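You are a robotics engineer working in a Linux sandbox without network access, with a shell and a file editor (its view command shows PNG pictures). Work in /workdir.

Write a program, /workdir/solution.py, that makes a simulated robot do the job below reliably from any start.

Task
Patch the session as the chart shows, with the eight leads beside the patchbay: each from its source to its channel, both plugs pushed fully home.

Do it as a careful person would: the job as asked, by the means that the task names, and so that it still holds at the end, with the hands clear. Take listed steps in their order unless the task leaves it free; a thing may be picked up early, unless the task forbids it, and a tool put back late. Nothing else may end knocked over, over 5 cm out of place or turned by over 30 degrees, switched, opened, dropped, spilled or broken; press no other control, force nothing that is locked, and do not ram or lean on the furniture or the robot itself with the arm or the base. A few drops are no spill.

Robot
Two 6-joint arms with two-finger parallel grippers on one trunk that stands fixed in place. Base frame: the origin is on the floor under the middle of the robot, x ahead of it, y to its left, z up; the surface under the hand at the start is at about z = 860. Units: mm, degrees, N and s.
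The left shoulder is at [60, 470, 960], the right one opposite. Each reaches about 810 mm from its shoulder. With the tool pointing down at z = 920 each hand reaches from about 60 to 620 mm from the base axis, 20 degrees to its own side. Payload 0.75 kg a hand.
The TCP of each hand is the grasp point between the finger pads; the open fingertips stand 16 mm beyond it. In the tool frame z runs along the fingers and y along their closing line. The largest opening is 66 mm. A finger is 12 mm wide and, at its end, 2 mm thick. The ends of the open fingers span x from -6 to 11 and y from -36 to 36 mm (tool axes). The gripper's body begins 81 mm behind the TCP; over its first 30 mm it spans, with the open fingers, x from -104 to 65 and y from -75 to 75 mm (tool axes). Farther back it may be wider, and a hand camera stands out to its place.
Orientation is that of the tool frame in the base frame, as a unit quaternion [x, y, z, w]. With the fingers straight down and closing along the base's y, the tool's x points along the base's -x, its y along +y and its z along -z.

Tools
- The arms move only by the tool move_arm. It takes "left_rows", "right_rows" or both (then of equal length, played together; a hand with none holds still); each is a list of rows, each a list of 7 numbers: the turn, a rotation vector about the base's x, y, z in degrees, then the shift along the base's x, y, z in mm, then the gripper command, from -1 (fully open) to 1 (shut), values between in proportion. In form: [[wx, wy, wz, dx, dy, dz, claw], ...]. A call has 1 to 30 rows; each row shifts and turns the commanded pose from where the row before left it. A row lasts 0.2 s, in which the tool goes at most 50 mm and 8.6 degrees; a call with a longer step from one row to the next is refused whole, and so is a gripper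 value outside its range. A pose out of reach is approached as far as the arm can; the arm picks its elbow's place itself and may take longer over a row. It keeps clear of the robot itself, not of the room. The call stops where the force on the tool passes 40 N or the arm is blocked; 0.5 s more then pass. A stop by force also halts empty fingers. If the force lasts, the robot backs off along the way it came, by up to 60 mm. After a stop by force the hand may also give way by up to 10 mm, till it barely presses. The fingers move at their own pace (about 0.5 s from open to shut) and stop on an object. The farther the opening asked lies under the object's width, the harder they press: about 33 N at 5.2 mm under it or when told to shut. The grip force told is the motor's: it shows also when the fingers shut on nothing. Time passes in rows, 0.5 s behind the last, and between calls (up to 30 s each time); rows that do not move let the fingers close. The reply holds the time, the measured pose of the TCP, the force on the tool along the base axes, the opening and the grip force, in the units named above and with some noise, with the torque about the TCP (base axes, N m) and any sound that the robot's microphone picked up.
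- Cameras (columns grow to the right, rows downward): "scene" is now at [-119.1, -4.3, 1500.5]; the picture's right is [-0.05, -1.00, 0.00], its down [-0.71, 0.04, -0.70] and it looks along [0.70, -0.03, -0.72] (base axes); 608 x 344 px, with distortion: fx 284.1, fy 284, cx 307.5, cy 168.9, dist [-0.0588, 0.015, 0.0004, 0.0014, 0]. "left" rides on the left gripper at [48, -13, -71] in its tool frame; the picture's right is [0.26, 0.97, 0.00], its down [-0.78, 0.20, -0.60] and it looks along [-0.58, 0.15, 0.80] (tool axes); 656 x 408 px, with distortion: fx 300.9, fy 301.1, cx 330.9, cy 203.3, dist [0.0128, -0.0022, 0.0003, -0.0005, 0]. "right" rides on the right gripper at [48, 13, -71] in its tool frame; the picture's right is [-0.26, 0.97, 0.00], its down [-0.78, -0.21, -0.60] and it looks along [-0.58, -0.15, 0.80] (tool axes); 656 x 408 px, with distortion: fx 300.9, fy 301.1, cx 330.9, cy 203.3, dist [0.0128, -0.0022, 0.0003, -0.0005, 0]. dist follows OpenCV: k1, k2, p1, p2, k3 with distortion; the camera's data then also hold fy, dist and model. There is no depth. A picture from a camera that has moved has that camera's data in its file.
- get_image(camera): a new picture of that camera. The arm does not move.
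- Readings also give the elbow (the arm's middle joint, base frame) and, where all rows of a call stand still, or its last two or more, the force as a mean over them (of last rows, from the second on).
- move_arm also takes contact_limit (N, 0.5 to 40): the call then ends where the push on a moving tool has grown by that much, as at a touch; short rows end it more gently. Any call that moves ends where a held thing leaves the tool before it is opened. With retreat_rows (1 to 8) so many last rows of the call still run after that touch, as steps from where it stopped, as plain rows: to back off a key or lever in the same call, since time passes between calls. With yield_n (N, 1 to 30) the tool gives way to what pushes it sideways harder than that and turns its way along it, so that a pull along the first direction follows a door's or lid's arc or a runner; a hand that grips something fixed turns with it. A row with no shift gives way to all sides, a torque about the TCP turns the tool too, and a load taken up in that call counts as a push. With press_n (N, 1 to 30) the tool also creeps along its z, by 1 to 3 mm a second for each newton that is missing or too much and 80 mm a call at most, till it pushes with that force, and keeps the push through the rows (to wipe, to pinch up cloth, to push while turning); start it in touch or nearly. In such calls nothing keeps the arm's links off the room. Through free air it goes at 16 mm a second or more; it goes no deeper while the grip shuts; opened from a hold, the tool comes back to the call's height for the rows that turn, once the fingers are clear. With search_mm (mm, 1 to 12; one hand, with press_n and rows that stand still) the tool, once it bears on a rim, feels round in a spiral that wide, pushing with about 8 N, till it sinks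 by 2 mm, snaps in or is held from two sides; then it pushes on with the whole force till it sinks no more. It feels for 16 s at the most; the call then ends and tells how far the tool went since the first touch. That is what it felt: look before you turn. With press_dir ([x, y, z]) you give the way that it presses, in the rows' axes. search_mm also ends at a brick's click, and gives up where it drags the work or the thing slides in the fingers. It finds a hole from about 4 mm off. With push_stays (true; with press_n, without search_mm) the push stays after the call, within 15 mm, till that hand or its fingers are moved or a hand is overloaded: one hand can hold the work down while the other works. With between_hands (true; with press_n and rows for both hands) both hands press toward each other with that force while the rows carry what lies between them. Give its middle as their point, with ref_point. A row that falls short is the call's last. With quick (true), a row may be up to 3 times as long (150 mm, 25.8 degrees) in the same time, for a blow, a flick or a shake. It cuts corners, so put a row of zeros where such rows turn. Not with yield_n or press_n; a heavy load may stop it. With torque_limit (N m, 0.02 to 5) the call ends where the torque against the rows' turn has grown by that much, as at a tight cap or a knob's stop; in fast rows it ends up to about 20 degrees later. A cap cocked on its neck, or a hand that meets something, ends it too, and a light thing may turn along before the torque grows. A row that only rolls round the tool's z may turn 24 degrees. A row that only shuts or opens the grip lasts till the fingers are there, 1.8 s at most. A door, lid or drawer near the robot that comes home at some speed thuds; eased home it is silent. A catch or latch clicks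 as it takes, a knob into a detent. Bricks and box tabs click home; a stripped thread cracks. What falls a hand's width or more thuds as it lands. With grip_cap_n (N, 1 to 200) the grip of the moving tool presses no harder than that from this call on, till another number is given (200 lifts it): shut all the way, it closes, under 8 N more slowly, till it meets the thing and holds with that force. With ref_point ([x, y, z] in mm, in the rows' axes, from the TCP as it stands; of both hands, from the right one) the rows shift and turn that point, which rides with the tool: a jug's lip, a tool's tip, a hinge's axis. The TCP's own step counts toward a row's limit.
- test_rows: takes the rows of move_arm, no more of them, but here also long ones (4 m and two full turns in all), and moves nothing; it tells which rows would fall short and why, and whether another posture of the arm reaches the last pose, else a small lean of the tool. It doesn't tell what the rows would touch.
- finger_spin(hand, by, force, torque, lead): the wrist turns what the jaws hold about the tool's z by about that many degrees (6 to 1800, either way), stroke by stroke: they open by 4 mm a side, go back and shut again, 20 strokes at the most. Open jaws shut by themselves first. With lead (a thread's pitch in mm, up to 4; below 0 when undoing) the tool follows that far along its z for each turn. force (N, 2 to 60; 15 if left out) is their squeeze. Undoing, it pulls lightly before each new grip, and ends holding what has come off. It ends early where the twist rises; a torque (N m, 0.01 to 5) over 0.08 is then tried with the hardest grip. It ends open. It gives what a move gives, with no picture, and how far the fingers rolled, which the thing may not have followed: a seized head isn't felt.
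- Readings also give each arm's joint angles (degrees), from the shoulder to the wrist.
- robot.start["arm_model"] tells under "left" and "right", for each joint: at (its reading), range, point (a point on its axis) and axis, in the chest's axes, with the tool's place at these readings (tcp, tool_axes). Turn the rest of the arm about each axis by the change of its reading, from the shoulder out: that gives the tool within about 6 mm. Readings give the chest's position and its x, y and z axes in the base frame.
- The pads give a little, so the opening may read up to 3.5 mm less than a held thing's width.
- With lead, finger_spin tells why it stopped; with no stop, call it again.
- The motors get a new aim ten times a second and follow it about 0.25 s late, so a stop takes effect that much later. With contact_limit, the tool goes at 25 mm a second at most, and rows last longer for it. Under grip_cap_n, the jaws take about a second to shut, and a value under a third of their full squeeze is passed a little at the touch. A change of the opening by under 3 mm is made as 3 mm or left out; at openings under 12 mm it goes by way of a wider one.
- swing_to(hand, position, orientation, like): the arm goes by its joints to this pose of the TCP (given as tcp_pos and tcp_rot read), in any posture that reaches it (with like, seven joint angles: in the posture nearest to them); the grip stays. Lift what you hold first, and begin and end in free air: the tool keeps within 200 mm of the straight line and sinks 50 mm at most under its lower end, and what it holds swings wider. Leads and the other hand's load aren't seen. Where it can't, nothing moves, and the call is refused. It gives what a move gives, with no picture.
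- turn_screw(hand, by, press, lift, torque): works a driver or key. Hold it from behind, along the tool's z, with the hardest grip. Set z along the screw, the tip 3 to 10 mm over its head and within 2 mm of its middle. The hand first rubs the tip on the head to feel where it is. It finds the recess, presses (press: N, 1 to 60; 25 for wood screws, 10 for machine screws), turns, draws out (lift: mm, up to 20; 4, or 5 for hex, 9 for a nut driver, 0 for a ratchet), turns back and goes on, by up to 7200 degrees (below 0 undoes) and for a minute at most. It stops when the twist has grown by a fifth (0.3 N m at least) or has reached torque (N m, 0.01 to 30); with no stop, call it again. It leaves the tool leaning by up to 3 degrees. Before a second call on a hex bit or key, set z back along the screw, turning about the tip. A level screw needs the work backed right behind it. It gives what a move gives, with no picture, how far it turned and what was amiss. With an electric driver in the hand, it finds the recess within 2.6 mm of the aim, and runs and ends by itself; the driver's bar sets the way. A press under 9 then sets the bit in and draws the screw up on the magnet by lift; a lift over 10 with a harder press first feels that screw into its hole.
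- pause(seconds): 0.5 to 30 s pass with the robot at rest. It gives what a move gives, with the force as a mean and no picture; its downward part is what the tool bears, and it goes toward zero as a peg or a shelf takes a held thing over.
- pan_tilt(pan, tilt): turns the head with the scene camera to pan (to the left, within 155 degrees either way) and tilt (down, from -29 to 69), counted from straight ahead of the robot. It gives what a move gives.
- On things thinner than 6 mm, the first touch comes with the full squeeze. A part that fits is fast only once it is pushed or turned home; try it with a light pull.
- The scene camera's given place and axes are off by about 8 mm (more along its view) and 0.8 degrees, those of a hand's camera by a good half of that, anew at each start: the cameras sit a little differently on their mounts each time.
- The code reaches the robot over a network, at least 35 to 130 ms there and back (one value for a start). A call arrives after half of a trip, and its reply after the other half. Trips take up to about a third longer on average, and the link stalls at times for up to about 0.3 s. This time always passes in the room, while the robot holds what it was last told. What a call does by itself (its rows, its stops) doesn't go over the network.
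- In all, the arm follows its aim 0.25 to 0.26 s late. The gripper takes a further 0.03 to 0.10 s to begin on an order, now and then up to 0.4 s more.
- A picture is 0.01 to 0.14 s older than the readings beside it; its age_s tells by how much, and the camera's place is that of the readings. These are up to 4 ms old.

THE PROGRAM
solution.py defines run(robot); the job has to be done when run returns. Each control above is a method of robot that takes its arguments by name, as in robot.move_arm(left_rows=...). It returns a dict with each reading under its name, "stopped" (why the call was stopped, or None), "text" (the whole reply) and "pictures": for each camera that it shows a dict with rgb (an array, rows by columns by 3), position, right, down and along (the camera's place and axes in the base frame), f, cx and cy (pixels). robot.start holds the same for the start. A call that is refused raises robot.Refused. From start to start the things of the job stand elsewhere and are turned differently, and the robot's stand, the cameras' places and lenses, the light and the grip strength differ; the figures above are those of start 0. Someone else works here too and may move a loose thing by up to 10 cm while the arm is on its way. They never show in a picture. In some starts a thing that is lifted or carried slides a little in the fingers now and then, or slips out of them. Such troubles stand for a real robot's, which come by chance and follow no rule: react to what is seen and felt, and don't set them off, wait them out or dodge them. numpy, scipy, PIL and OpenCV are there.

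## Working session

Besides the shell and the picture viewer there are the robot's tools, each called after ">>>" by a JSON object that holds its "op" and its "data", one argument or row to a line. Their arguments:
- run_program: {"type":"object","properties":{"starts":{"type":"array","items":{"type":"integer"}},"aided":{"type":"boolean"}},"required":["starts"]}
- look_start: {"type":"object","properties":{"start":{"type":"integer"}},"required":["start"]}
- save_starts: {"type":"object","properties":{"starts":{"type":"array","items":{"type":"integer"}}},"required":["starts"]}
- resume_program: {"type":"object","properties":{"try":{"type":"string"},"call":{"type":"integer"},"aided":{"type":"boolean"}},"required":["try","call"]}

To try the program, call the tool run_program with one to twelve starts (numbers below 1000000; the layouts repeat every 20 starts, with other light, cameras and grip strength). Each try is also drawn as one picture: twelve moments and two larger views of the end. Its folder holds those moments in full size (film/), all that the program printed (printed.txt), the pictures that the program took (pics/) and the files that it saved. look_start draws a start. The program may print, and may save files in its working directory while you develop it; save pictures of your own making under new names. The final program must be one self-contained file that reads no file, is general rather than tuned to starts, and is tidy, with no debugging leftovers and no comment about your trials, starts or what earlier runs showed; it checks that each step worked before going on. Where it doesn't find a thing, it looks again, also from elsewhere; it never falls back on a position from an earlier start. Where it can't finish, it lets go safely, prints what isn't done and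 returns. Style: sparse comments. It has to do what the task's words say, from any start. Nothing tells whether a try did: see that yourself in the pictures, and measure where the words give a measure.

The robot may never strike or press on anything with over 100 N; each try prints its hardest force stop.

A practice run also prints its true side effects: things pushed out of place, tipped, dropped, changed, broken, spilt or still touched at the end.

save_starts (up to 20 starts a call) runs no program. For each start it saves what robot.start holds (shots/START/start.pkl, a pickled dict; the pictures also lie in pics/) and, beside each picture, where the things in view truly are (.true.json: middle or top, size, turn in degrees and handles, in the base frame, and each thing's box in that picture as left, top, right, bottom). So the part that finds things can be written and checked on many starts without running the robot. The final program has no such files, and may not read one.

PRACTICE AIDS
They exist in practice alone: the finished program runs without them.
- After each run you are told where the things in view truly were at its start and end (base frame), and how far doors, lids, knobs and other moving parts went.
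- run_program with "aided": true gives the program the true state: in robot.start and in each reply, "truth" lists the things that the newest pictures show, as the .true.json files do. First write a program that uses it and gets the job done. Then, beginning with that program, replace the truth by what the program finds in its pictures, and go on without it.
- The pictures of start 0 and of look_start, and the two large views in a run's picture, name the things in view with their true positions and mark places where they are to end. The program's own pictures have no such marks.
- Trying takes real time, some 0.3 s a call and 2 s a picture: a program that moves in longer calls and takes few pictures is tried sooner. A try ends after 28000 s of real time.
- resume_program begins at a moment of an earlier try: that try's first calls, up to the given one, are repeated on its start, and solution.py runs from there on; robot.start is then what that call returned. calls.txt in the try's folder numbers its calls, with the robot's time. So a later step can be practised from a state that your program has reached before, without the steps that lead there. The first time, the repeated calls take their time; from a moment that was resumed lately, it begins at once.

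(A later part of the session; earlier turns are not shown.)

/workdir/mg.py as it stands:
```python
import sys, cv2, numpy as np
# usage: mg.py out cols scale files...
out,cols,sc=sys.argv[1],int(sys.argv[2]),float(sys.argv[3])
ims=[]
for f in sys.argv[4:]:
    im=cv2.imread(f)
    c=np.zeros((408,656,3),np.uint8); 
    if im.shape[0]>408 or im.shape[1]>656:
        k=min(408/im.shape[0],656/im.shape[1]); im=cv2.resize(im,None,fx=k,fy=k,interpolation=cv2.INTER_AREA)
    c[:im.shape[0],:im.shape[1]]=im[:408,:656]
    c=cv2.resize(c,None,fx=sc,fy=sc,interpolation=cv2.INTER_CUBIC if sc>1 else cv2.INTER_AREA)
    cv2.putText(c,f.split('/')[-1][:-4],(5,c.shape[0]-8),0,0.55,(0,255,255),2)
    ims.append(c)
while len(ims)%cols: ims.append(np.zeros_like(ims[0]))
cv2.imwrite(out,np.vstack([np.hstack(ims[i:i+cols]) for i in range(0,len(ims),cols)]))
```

>>> {"op": "run_program", "data": {
  "starts": [1,3,4,6,7,8,9,14,16,17,18,19],
  "aided": true
}}

```text
start 1: the program ran to its end; ended at 13 s after 11 calls; force stops 0; side effects: none; picture: runs/007_start1/film.png
truly, at the start (base frame, mm): red patch lead middle [429.0, 197.0, 898.0]; red patch plug middle [338.0, 214.0, 866.0], turned 90.0 degrees; red patch plug middle [339.0, 178.0, 866.0], turned 90.0 degrees; blue patch lead middle [447.0, -245.0, 863.0]; blue patch plug middle [338.0, -242.0, 866.0], turned 105.0 degrees; blue patch plug middle [347.0, -277.0, 866.0], turned 105.0 degrees; yellow patch lead middle [407.0, 343.0, 864.0]; yellow patch plug middle [301.0, 362.0, 866.0], turned 89.0 degrees; yellow patch plug middle [301.0, 326.0, 866.0], turned 90.0 degrees; green patch lead middle [407.0, -424.0, 863.0]; green patch plug middle [301.0, -406.0, 866.0], turned 90.0 degrees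; green patch plug middle [301.0, -442.0, 866.0], turned 90.0 degrees; orange patch lead middle [398.0, 276.0, 863.0]; orange patch plug middle [290.0, 288.0, 866.0], turned 93.0 degrees; orange patch plug middle [292.0, 252.0, 866.0], turned 93.0 degrees; white patch lead middle [541.0, -343.0, 863.0]
truly, at the end (base frame, mm): red patch lead middle [429.0, 197.0, 898.0]; red patch plug middle [338.0, 214.0, 866.0], turned 90.0 degrees; red patch plug middle [339.0, 178.0, 866.0], turned 90.0 degrees; blue patch lead middle [447.0, -245.0, 863.0]; blue patch plug middle [338.0, -242.0, 866.0], turned 105.0 degrees; blue patch plug middle [347.0, -277.0, 866.0], turned 105.0 degrees; yellow patch lead middle [407.0, 343.0, 864.0]; yellow patch plug middle [301.0, 362.0, 866.0], turned 89.0 degrees; yellow patch plug middle [301.0, 326.0, 866.0], turned 90.0 degrees; green patch lead middle [407.0, -424.0, 863.0]; green patch plug middle [301.0, -406.0, 866.0], turned 90.0 degrees; green patch plug middle [301.0, -442.0, 866.0], turned 90.0 degrees; orange patch lead middle [398.0, 276.0, 863.0]; orange patch plug middle [290.0, 288.0, 866.0], turned 93.0 degrees; orange patch plug middle [292.0, 252.0, 866.0], turned 93.0 degrees; white patch lead middle [541.0, -343.0, 863.0]

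start 3: the program ran to its end; ended at 13 s after 11 calls; force stops 0; side effects: none; picture: runs/007_start3/film.png
truly, at the start (base frame, mm): red patch lead middle [512.0, 271.0, 891.0]; red patch plug middle [415.0, 288.0, 866.0], turned 90.0 degrees; red patch plug middle [415.0, 252.0, 866.0], turned 90.0 degrees; blue patch lead middle [507.0, -180.0, 863.0]; blue patch plug middle [401.0, -162.0, 866.0], turned 90.0 degrees; blue patch plug middle [401.0, -198.0, 866.0], turned 90.0 degrees; yellow patch lead middle [501.0, 447.0, 863.0]; yellow patch plug middle [394.0, 462.0, 866.0], turned 92.0 degrees; yellow patch plug middle [395.0, 426.0, 866.0], turned 92.0 degrees; green patch lead middle [507.0, -324.0, 864.0]; green patch plug middle [401.0, -306.0, 866.0], turned 90.0 degrees; green patch plug middle [401.0, -342.0, 866.0], turned 90.0 degrees; orange patch lead middle [552.0, 363.0, 863.0]; orange patch plug middle [446.0, 383.0, 866.0], turned 89.0 degrees; orange patch plug middle [445.0, 347.0, 866.0], turned 89.0 degrees; white patch lead middle [507.0, -252.0, 863.0]
truly, at the end (base frame, mm): red patch lead middle [512.0, 271.0, 891.0]; red patch plug middle [415.0, 288.0, 866.0], turned 90.0 degrees; red patch plug middle [415.0, 252.0, 866.0], turned 90.0 degrees; blue patch lead middle [507.0, -180.0, 863.0]; blue patch plug middle [401.0, -162.0, 866.0], turned 90.0 degrees; blue patch plug middle [401.0, -198.0, 866.0], turned 90.0 degrees; yellow patch lead middle [501.0, 447.0, 863.0]; yellow patch plug middle [394.0, 462.0, 866.0], turned 92.0 degrees; yellow patch plug middle [395.0, 426.0, 866.0], turned 92.0 degrees; green patch lead middle [507.0, -324.0, 864.0]; green patch plug middle [401.0,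 -306.0, 866.0], turned 90.0 degrees; green patch plug middle [401.0, -342.0, 866.0], turned 90.0 degrees; orange patch lead middle [552.0, 363.0, 863.0]; orange patch plug middle [446.0, 383.0, 866.0], turned 89.0 degrees; orange patch plug middle [445.0, 347.0, 866.0], turned 89.0 degrees; white patch lead middle [507.0, -252.0, 863.0]

start 4: the program ran to its end; ended at 13 s after 11 calls; force stops 0; side effects: none; picture: runs/007_start4/film.png
truly, at the start (base frame, mm): red patch lead middle [443.0, 290.0, 904.0]; red patch plug middle [361.0, 304.0, 866.0], turned 89.0 degrees; red patch plug middle [360.0, 268.0, 866.0], turned 89.0 degrees; blue patch lead middle [394.0, -186.0, 863.0]; blue patch plug middle [290.0, -161.0, 866.0], turned 86.0 degrees; blue patch plug middle [288.0, -197.0, 866.0], turned 86.0 degrees; yellow patch lead middle [503.0, 395.0, 863.0]; yellow patch plug middle [418.0, 462.0, 866.0], turned 62.0 degrees; yellow patch plug middle [401.0, 430.0, 866.0], turned 62.0 degrees; green patch lead middle [407.0, -322.0, 863.0]; green patch plug middle [300.0, -305.0, 866.0], turned 91.0 degrees; green patch plug middle [300.0, -341.0, 866.0], turned 91.0 degrees; orange patch lead middle [354.0, 332.0, 863.0]; orange patch plug middle [247.0, 346.0, 866.0], turned 90.0 degrees; orange patch plug middle [247.0, 310.0, 866.0], turned 90.0 degrees; white patch lead middle [407.0, -252.0, 863.0]
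truly, at the end (base frame, mm): red patch lead middle [443.0, 290.0, 904.0]; red patch plug middle [361.0, 304.0, 866.0], turned 89.0 degrees; red patch plug middle [360.0, 268.0, 866.0], turned 89.0 degrees; blue patch lead middle [394.0, -186.0, 863.0]; blue patch plug middle [290.0, -161.0, 866.0], turned 86.0 degrees; blue patch plug middle [288.0, -197.0, 866.0], turned 86.0 degrees; yellow patch lead middle [503.0, 395.0, 863.0]; yellow patch plug middle [418.0, 462.0, 866.0], turned 62.0 degrees; yellow patch plug middle [401.0, 430.0, 866.0], turned 62.0 degrees; green patch lead middle [407.0, -322.0, 863.0]; green patch plug middle [300.0, -305.0, 866.0], turned 91.0 degrees; green patch plug middle [300.0, -341.0, 866.0], turned 91.0 degrees; orange patch lead middle [354.0, 332.0, 863.0]; orange patch plug middle [247.0, 346.0, 866.0], turned 90.0 degrees; orange patch plug middle [247.0, 310.0, 866.0], turned 90.0 degrees; white patch lead middle [407.0, -252.0, 863.0]

start 6: the program ran to its end; ended at 13 s after 11 calls; force stops 0; side effects: none; picture: runs/007_start6/film.png
truly, at the start (base frame, mm): red patch lead middle [429.0, 148.0, 863.0]; red patch plug middle [333.0, 169.0, 866.0], turned 88.0 degrees; red patch plug middle [332.0, 133.0, 866.0], turned 88.0 degrees; blue patch lead middle [417.0, -292.0, 863.0]; blue patch plug middle [309.0, -304.0, 866.0], turned 113.0 degrees; blue patch plug middle [323.0, -337.0, 866.0], turned 113.0 degrees; yellow patch lead middle [462.0, 291.0, 863.0]; yellow patch plug middle [356.0, 312.0, 866.0], turned 89.0 degrees; yellow patch plug middle [355.0, 276.0, 866.0], turned 89.0 degrees; green patch lead middle [572.0, -475.0, 863.0]; green patch plug middle [468.0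, -446.0, 866.0], turned 84.0 degrees; green patch plug middle [464.0, -482.0, 866.0], turned 84.0 degrees; orange patch lead middle [457.0, 222.0, 863.0]; orange patch plug middle [351.0, 240.0, 866.0], turned 90.0 degrees; orange patch plug middle [351.0, 204.0, 866.0], turned 90.0 degrees; white patch lead middle [451.0, -414.0, 863.0]
truly, at the end (base frame, mm): red patch lead middle [429.0, 148.0, 863.0]; red patch plug middle [333.0, 169.0, 866.0], turned 88.0 degrees; red patch plug middle [332.0, 133.0, 866.0], turned 88.0 degrees; blue patch lead middle [417.0, -292.0, 863.0]; blue patch plug middle [309.0, -304.0, 866.0], turned 113.0 degrees; blue patch plug middle [323.0, -337.0, 866.0], turned 113.0 degrees; yellow patch lead middle [462.0, 291.0, 863.0]; yellow patch plug middle [356.0, 312.0, 866.0], turned 89.0 degrees; yellow patch plug middle [355.0, 276.0, 866.0], turned 89.0 degrees; green patch lead middle [572.0, -475.0, 863.0]; green patch plug middle [468.0, -446.0, 866.0], turned 84.0 degrees; green patch plug middle [464.0, -482.0, 866.0], turned 84.0 degrees; orange patch lead middle [457.0, 222.0, 863.0]; orange patch plug middle [351.0, 240.0, 866.0], turned 90.0 degrees; orange patch plug middle [351.0, 204.0, 866.0], turned 90.0 degrees; white patch lead middle [451.0, -414.0, 863.0]

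start 7: the program ran to its end; ended at 14 s after 11 calls; force stops 0; side effects: none; picture: runs/007_start7/film.png
truly, at the start (base frame, mm): red patch lead middle [374.0, 63.0, 863.0]; red patch plug middle [281.0, 98.0, 866.0], turned 79.0 degrees; red patch plug middle [274.0, 62.0, 866.0], turned 79.0 degrees; blue patch lead middle [383.0, -375.0, 863.0]; blue patch plug middle [278.0, -355.0, 866.0], turned 88.0 degrees; blue patch plug middle [277.0, -391.0, 866.0], turned 88.0 degrees; yellow patch lead middle [407.0, 244.0, 863.0]; yellow patch plug middle [301.0, 262.0, 866.0], turned 90.0 degrees; yellow patch plug middle [301.0, 226.0, 866.0], turned 90.0 degrees; green patch lead middle [377.0, -519.0, 863.0]; green patch plug middle [270.0, -506.0, 866.0], turned 93.0 degrees; green patch plug middle [272.0, -542.0, 866.0], turned 93.0 degrees; orange patch lead middle [402.0, 184.0, 863.0]; orange patch plug middle [294.0, 184.0, 866.0], turned 100.0 degrees; orange patch plug middle [300.0, 149.0, 866.0], turned 100.0 degrees; white patch lead middle [394.0, -447.0, 863.0]
truly, at the end (base frame, mm): red patch lead middle [374.0, 63.0, 863.0]; red patch plug middle [281.0, 98.0, 866.0], turned 79.0 degrees; red patch plug middle [274.0, 62.0, 866.0], turned 79.0 degrees; blue patch lead middle [383.0, -375.0, 863.0]; blue patch plug middle [278.0, -355.0, 866.0], turned 88.0 degrees; blue patch plug middle [277.0, -391.0, 866.0], turned 88.0 degrees; yellow patch lead middle [407.0, 244.0, 863.0]; yellow patch plug middle [301.0, 262.0, 866.0], turned 90.0 degrees; yellow patch plug middle [301.0, 226.0, 866.0], turned 90.0 degrees; green patch lead middle [377.0, -519.0, 863.0]; green patch plug middle [270.0, -506.0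, 866.0], turned 93.0 degrees; green patch plug middle [272.0, -542.0, 866.0], turned 93.0 degrees; orange patch lead middle [402.0, 184.0, 863.0]; orange patch plug middle [294.0, 184.0, 866.0], turned 100.0 degrees; orange patch plug middle [300.0, 149.0, 866.0], turned 100.0 degrees; white patch lead middle [394.0, -447.0, 863.0]

start 8: the program ran to its end; ended at 13 s after 11 calls; force stops 0; side effects: none; picture: runs/007_start8/film.png
truly, at the start (base frame, mm): red patch lead middle [557.0, 249.0, 863.0]; red patch plug middle [451.0, 268.0, 866.0], turned 90.0 degrees; red patch plug middle [451.0, 232.0, 866.0], turned 90.0 degrees; blue patch lead middle [510.0, -201.0, 863.0]; blue patch plug middle [403.0, -195.0, 866.0], turned 96.0 degrees; blue patch plug middle [407.0, -230.0, 866.0], turned 96.0 degrees; yellow patch lead middle [651.0, 404.0, 863.0]; yellow patch plug middle [543.0, 411.0, 866.0], turned 96.0 degrees; yellow patch plug middle [547.0, 376.0, 867.0], turned 95.0 degrees; green patch lead middle [557.0, -374.0, 863.0]; green patch plug middle [451.0, -356.0, 866.0], turned 90.0 degrees; green patch plug middle [451.0, -392.0, 866.0], turned 90.0 degrees; orange patch lead middle [554.0, 345.0, 863.0]; orange patch plug middle [445.0, 345.0, 866.0], turned 102.0 degrees; orange patch plug middle [452.0, 310.0, 866.0], turned 102.0 degrees; white patch lead middle [546.0, -281.0, 863.0]
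truly, at the end (base frame, mm): red patch lead middle [557.0, 249.0, 863.0]; red patch plug middle [451.0, 268.0, 866.0], turned 90.0 degrees; red patch plug middle [451.0, 232.0, 866.0], turned 90.0 degrees; blue patch lead middle [510.0, -201.0, 863.0]; blue patch plug middle [403.0, -195.0, 866.0], turned 96.0 degrees; blue patch plug middle [407.0, -230.0, 866.0], turned 96.0 degrees; yellow patch lead middle [651.0, 404.0, 863.0]; yellow patch plug middle [543.0, 411.0, 866.0], turned 96.0 degrees; yellow patch plug middle [547.0, 376.0, 867.0], turned 95.0 degrees; green patch lead middle [557.0, -374.0, 863.0]; green patch plug middle [451.0, -356.0, 866.0], turned 90.0 degrees; green patch plug middle [451.0, -392.0, 866.0], turned 90.0 degrees; orange patch lead middle [554.0, 345.0, 863.0]; orange patch plug middle [445.0, 345.0, 866.0], turned 102.0 degrees; orange patch plug middle [452.0, 310.0, 866.0], turned 102.0 degrees; white patch lead middle [546.0, -281.0, 863.0]

start 9: the program ran to its end; ended at 14 s after 11 calls; force stops 0; side effects: none; picture: runs/007_start9/film.png
truly, at the start (base frame, mm): red patch lead middle [520.0, 155.0, 893.0]; red patch plug middle [424.0, 160.0, 866.0], turned 94.0 degrees; red patch plug middle [427.0, 124.0, 866.0], turned 94.0 degrees; blue patch lead middle [480.0, -328.0, 863.0]; blue patch plug middle [374.0, -313.0, 866.0], turned 91.0 degrees; blue patch plug middle [375.0, -349.0, 866.0], turned 91.0 degrees; yellow patch lead middle [507.0, 294.0, 863.0]; yellow patch plug middle [401.0, 312.0, 866.0], turned 90.0 degrees; yellow patch plug middle [401.0, 276.0, 866.0], turned 90.0 degrees; green patch lead middle [497.0, -469.0, 863.0]; green patch plug middle [390.0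, -456.0, 866.0], turned 93.0 degrees; green patch plug middle [391.0, -492.0, 866.0], turned 93.0 degrees; orange patch lead middle [523.0, 216.0, 863.0]; orange patch plug middle [418.0, 238.0, 866.0], turned 88.0 degrees; orange patch plug middle [416.0, 202.0, 866.0], turned 88.0 degrees; white patch lead middle [507.0, -402.0, 863.0]
truly, at the end (base frame, mm): red patch lead middle [520.0, 155.0, 893.0]; red patch plug middle [424.0, 160.0, 866.0], turned 94.0 degrees; red patch plug middle [427.0, 124.0, 866.0], turned 94.0 degrees; blue patch lead middle [480.0, -328.0, 863.0]; blue patch plug middle [374.0, -313.0, 866.0], turned 91.0 degrees; blue patch plug middle [375.0, -349.0, 866.0], turned 91.0 degrees; yellow patch lead middle [507.0, 294.0, 863.0]; yellow patch plug middle [401.0, 312.0, 866.0], turned 90.0 degrees; yellow patch plug middle [401.0, 276.0, 866.0], turned 90.0 degrees; green patch lead middle [497.0, -469.0, 863.0]; green patch plug middle [390.0, -456.0, 866.0], turned 93.0 degrees; green patch plug middle [391.0, -492.0, 866.0], turned 93.0 degrees; orange patch lead middle [523.0, 216.0, 863.0]; orange patch plug middle [418.0, 238.0, 866.0], turned 88.0 degrees; orange patch plug middle [416.0, 202.0, 866.0], turned 88.0 degrees; white patch lead middle [507.0, -402.0, 863.0]

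start 14: the program ran to its end; ended at 13 s after 11 calls; force stops 0; side effects: none; picture: runs/007_start14/film.png
truly, at the start (base frame, mm): red patch lead middle [392.0, 297.0, 882.0]; red patch plug middle [290.0, 309.0, 866.0], turned 93.0 degrees; red patch plug middle [291.0, 273.0, 866.0], turned 93.0 degrees; blue patch lead middle [465.0, -161.0, 863.0]; blue patch plug middle [358.0, -156.0, 866.0], turned 97.0 degrees; blue patch plug middle [362.0, -192.0, 867.0], turned 98.0 degrees; yellow patch lead middle [389.0, 438.0, 863.0]; yellow patch plug middle [284.0, 462.0, 866.0], turned 87.0 degrees; yellow patch plug middle [282.0, 426.0, 866.0], turned 87.0 degrees; green patch lead middle [397.0, -325.0, 863.0]; green patch plug middle [291.0, -306.0, 866.0], turned 89.0 degrees; green patch plug middle [291.0, -342.0, 866.0], turned 89.0 degrees; orange patch lead middle [421.0, 376.0, 863.0]; orange patch plug middle [314.0, 388.0, 866.0], turned 93.0 degrees; orange patch plug middle [316.0, 352.0, 866.0], turned 93.0 degrees; white patch lead middle [351.0, -223.0, 863.0]
truly, at the end (base frame, mm): red patch lead middle [392.0, 297.0, 882.0]; red patch plug middle [290.0, 309.0, 866.0], turned 93.0 degrees; red patch plug middle [291.0, 273.0, 866.0], turned 93.0 degrees; blue patch lead middle [465.0, -161.0, 863.0]; blue patch plug middle [358.0, -156.0, 866.0], turned 97.0 degrees; blue patch plug middle [362.0, -192.0, 867.0], turned 98.0 degrees; yellow patch lead middle [389.0, 438.0, 863.0]; yellow patch plug middle [284.0, 462.0, 866.0], turned 87.0 degrees; yellow patch plug middle [282.0, 426.0, 866.0], turned 87.0 degrees; green patch lead middle [397.0, -325.0, 863.0]; green patch plug middle [291.0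, -306.0, 866.0], turned 89.0 degrees; green patch plug middle [291.0, -342.0, 866.0], turned 89.0 degrees; orange patch lead middle [421.0, 376.0, 863.0]; orange patch plug middle [314.0, 388.0, 866.0], turned 93.0 degrees; orange patch plug middle [316.0, 352.0, 866.0], turned 93.0 degrees; white patch lead middle [351.0, -223.0, 863.0]

start 16: the program ran to its end; ended at 13 s after 11 calls; force stops 0; side effects: none; picture: runs/007_start16/film.png
truly, at the start (base frame, mm): red patch lead middle [450.0, 212.0, 885.0]; red patch plug middle [356.0, 252.0, 866.0], turned 80.0 degrees; red patch plug middle [350.0, 216.0, 866.0], turned 80.0 degrees; blue patch lead middle [551.0, -226.0, 865.0]; blue patch plug middle [466.0, -208.0, 866.0], turned 97.0 degrees; blue patch plug middle [470.0, -244.0, 866.0], turned 97.0 degrees; yellow patch lead middle [457.0, 394.0, 863.0]; yellow patch plug middle [351.0, 412.0, 866.0], turned 90.0 degrees; yellow patch plug middle [351.0, 376.0, 866.0], turned 90.0 degrees; green patch lead middle [450.0, -377.0, 863.0]; green patch plug middle [344.0, -356.0, 866.0], turned 88.0 degrees; green patch plug middle [343.0, -392.0, 866.0], turned 88.0 degrees; orange patch lead middle [488.0, 301.0, 863.0]; orange patch plug middle [386.0, 335.0, 866.0], turned 81.0 degrees; orange patch plug middle [380.0, 300.0, 866.0], turned 81.0 degrees; white patch lead middle [423.0, -269.0, 863.0]
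truly, at the end (base frame, mm): red patch lead middle [450.0, 212.0, 885.0]; red patch plug middle [356.0, 252.0, 866.0], turned 80.0 degrees; red patch plug middle [350.0, 216.0, 866.0], turned 80.0 degrees; blue patch lead middle [551.0, -226.0, 865.0]; blue patch plug middle [466.0, -208.0, 866.0], turned 97.0 degrees; blue patch plug middle [470.0, -244.0, 866.0], turned 97.0 degrees; yellow patch lead middle [457.0, 394.0, 863.0]; yellow patch plug middle [351.0, 412.0, 866.0], turned 90.0 degrees; yellow patch plug middle [351.0, 376.0, 866.0], turned 90.0 degrees; green patch lead middle [450.0, -377.0, 863.0]; green patch plug middle [344.0, -356.0, 866.0], turned 88.0 degrees; green patch plug middle [343.0, -392.0, 866.0], turned 88.0 degrees; orange patch lead middle [488.0, 301.0, 863.0]; orange patch plug middle [386.0, 335.0, 866.0], turned 81.0 degrees; orange patch plug middle [380.0, 300.0, 866.0], turned 81.0 degrees; white patch lead middle [423.0, -269.0, 863.0]

start 17: the program ran to its end; ended at 13 s after 11 calls; force stops 0; side effects: none; picture: runs/007_start17/film.png
truly, at the start (base frame, mm): red patch lead middle [518.0, 161.0, 893.0]; red patch plug middle [431.0, 206.0, 866.0], turned 77.0 degrees; red patch plug middle [423.0, 171.0, 866.0], turned 77.0 degrees; blue patch lead middle [507.0, -280.0, 863.0]; blue patch plug middle [401.0, -262.0, 866.0], turned 90.0 degrees; blue patch plug middle [401.0, -298.0, 866.0], turned 90.0 degrees; yellow patch lead middle [490.0, 350.0, 863.0]; yellow patch plug middle [382.0, 362.0, 866.0], turned 93.0 degrees; yellow patch plug middle [384.0, 326.0, 866.0], turned 93.0 degrees; green patch lead middle [506.0, -423.0, 863.0]; green patch plug middle [400.0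, -408.0, 866.0], turned 91.0 degrees; green patch plug middle [400.0, -444.0, 866.0], turned 90.0 degrees; orange patch lead middle [491.0, 261.0, 863.0]; orange patch plug middle [386.0, 286.0, 866.0], turned 86.0 degrees; orange patch plug middle [384.0, 250.0, 866.0], turned 86.0 degrees; white patch lead middle [507.0, -352.0, 863.0]
truly, at the end (base frame, mm): red patch lead middle [518.0, 161.0, 893.0]; red patch plug middle [431.0, 206.0, 866.0], turned 77.0 degrees; red patch plug middle [423.0, 171.0, 866.0], turned 77.0 degrees; blue patch lead middle [507.0, -280.0, 863.0]; blue patch plug middle [401.0, -262.0, 866.0], turned 90.0 degrees; blue patch plug middle [401.0, -298.0, 866.0], turned 90.0 degrees; yellow patch lead middle [490.0, 350.0, 863.0]; yellow patch plug middle [382.0, 362.0, 866.0], turned 93.0 degrees; yellow patch plug middle [384.0, 326.0, 866.0], turned 93.0 degrees; green patch lead middle [506.0, -423.0, 863.0]; green patch plug middle [400.0, -408.0, 866.0], turned 91.0 degrees; green patch plug middle [400.0, -444.0, 866.0], turned 90.0 degrees; orange patch lead middle [491.0, 261.0, 863.0]; orange patch plug middle [386.0, 286.0, 866.0], turned 86.0 degrees; orange patch plug middle [384.0, 250.0, 866.0], turned 86.0 degrees; white patch lead middle [507.0, -352.0, 863.0]

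start 18: the program ran to its end; ended at 13 s after 11 calls; force stops 0; side effects: none; picture: runs/007_start18/film.png
truly, at the start (base frame, mm): red patch lead middle [434.0, 98.0, 901.0]; red patch plug middle [347.0, 119.0, 866.0], turned 88.0 degrees; red patch plug middle [346.0, 83.0, 866.0], turned 88.0 degrees; blue patch lead middle [498.0, -352.0, 863.0]; blue patch plug middle [391.0, -368.0, 866.0], turned 110.0 degrees; blue patch plug middle [402.0, -398.0, 866.0], turned 108.0 degrees; yellow patch lead middle [423.0, 250.0, 863.0]; yellow patch plug middle [316.0, 262.0, 866.0], turned 93.0 degrees; yellow patch plug middle [318.0, 227.0, 866.0], turned 93.0 degrees; green patch lead middle [407.0, -524.0, 863.0]; green patch plug middle [301.0, -506.0, 866.0], turned 90.0 degrees; green patch plug middle [301.0, -542.0, 866.0], turned 90.0 degrees; orange patch lead middle [364.0, 147.0, 863.0]; orange patch plug middle [260.0, 164.0, 866.0], turned 85.0 degrees; orange patch plug middle [256.0, 128.0, 866.0], turned 85.0 degrees; white patch lead middle [375.0, -436.0, 863.0]
truly, at the end (base frame, mm): red patch lead middle [434.0, 98.0, 901.0]; red patch plug middle [347.0, 119.0, 866.0], turned 88.0 degrees; red patch plug middle [346.0, 83.0, 866.0], turned 88.0 degrees; blue patch lead middle [498.0, -352.0, 863.0]; blue patch plug middle [391.0, -368.0, 866.0], turned 110.0 degrees; blue patch plug middle [402.0, -398.0, 866.0], turned 108.0 degrees; yellow patch lead middle [423.0, 250.0, 863.0]; yellow patch plug middle [316.0, 262.0, 866.0], turned 93.0 degrees; yellow patch plug middle [318.0, 227.0, 866.0], turned 93.0 degrees; green patch lead middle [407.0, -524.0, 863.0]; green patch plug middle [301.0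, -506.0, 866.0], turned 90.0 degrees; green patch plug middle [301.0, -542.0, 866.0], turned 90.0 degrees; orange patch lead middle [364.0, 147.0, 863.0]; orange patch plug middle [260.0, 164.0, 866.0], turned 85.0 degrees; orange patch plug middle [256.0, 128.0, 866.0], turned 85.0 degrees; white patch lead middle [375.0, -436.0, 863.0]

start 19: the program ran to its end; ended at 13 s after 11 calls; force stops 0; side effects: none; picture: runs/007_start19/film.png
truly, at the start (base frame, mm): red patch lead middle [407.0, 138.0, 863.0]; red patch plug middle [300.0, 144.0, 866.0], turned 96.0 degrees; red patch plug middle [304.0, 109.0, 866.0], turned 96.0 degrees; blue patch lead middle [536.0, -343.0, 863.0]; blue patch plug middle [450.0, -323.0, 866.0], turned 76.0 degrees; blue patch plug middle [441.0, -358.0, 866.0], turned 76.0 degrees; yellow patch lead middle [477.0, 292.0, 863.0]; yellow patch plug middle [370.0, 310.0, 866.0], turned 90.0 degrees; yellow patch plug middle [370.0, 274.0, 866.0], turned 90.0 degrees; green patch lead middle [421.0, -477.0, 863.0]; green patch plug middle [315.0, -457.0, 866.0], turned 89.0 degrees; green patch plug middle [314.0, -493.0, 866.0], turned 89.0 degrees; orange patch lead middle [564.0, 218.0, 863.0]; orange patch plug middle [458.0, 239.0, 866.0], turned 88.0 degrees; orange patch plug middle [457.0, 203.0, 866.0], turned 88.0 degrees; white patch lead middle [428.0, -394.0, 863.0]
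truly, at the end (base frame, mm): red patch lead middle [407.0, 138.0, 863.0]; red patch plug middle [300.0, 144.0, 866.0], turned 96.0 degrees; red patch plug middle [304.0, 109.0, 866.0], turned 96.0 degrees; blue patch lead middle [536.0, -343.0, 863.0]; blue patch plug middle [450.0, -323.0, 866.0], turned 76.0 degrees; blue patch plug middle [441.0, -358.0, 866.0], turned 76.0 degrees; yellow patch lead middle [477.0, 292.0, 863.0]; yellow patch plug middle [370.0, 310.0, 866.0], turned 90.0 degrees; yellow patch plug middle [370.0, 274.0, 866.0], turned 90.0 degrees; green patch lead middle [421.0, -477.0, 863.0]; green patch plug middle [315.0, -457.0, 866.0], turned 89.0 degrees; green patch plug middle [314.0, -493.0, 866.0], turned 89.0 degrees; orange patch lead middle [564.0, 218.0, 863.0]; orange patch plug middle [458.0, 239.0, 866.0], turned 88.0 degrees; orange patch plug middle [457.0, 203.0, 866.0], turned 88.0 degrees; white patch lead middle [428.0, -394.0, 863.0]
```

```bash
cd /workdir; ls -la --time-style=full-iso runs/007*/log.pkl runs/007*/solution.py | awk '{print $7,$9}' | sort | cut -c1-8,19-
```

```text
06:58:14 runs/007_start17/solution.py
06:58:16 runs/007_start18/solution.py
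06:58:17 runs/007_start14/solution.py
06:58:18 runs/007_start9/solution.py
06:58:52 runs/007_start17/log.pkl
06:58:53 runs/007_start3/solution.py
06:58:55 runs/007_start7/solution.py
06:58:56 runs/007_start16/solution.py
06:58:56 runs/007_start18/log.pkl
06:58:56 runs/007_start8/solution.py
06:58:56 runs/007_start9/log.pkl
06:58:58 runs/007_start14/log.pkl
06:59:30 runs/007_start3/log.pkl
06:59:32 runs/007_start8/log.pkl
06:59:33 runs/007_start1/solution.py
06:59:34 runs/007_start4/solution.py
06:59:35 runs/007_start19/solution.py
06:59:35 runs/007_start16/log.pkl
06:59:37 runs/007_start6/solution.py
06:59:37 runs/007_start7/log.pkl
07:00:10 runs/007_start4/log.pkl
07:00:11 runs/007_start19/log.pkl
07:00:12 runs/007_start1/log.pkl
07:00:15 runs/007_start6/log.pkl
```

```bash
cd /workdir; python3 mg.py v/a.png 4 0.75 runs/007_start{1,4,9,16,18}/im/00{2,3,4,5}*
```

```text
(no output)
```

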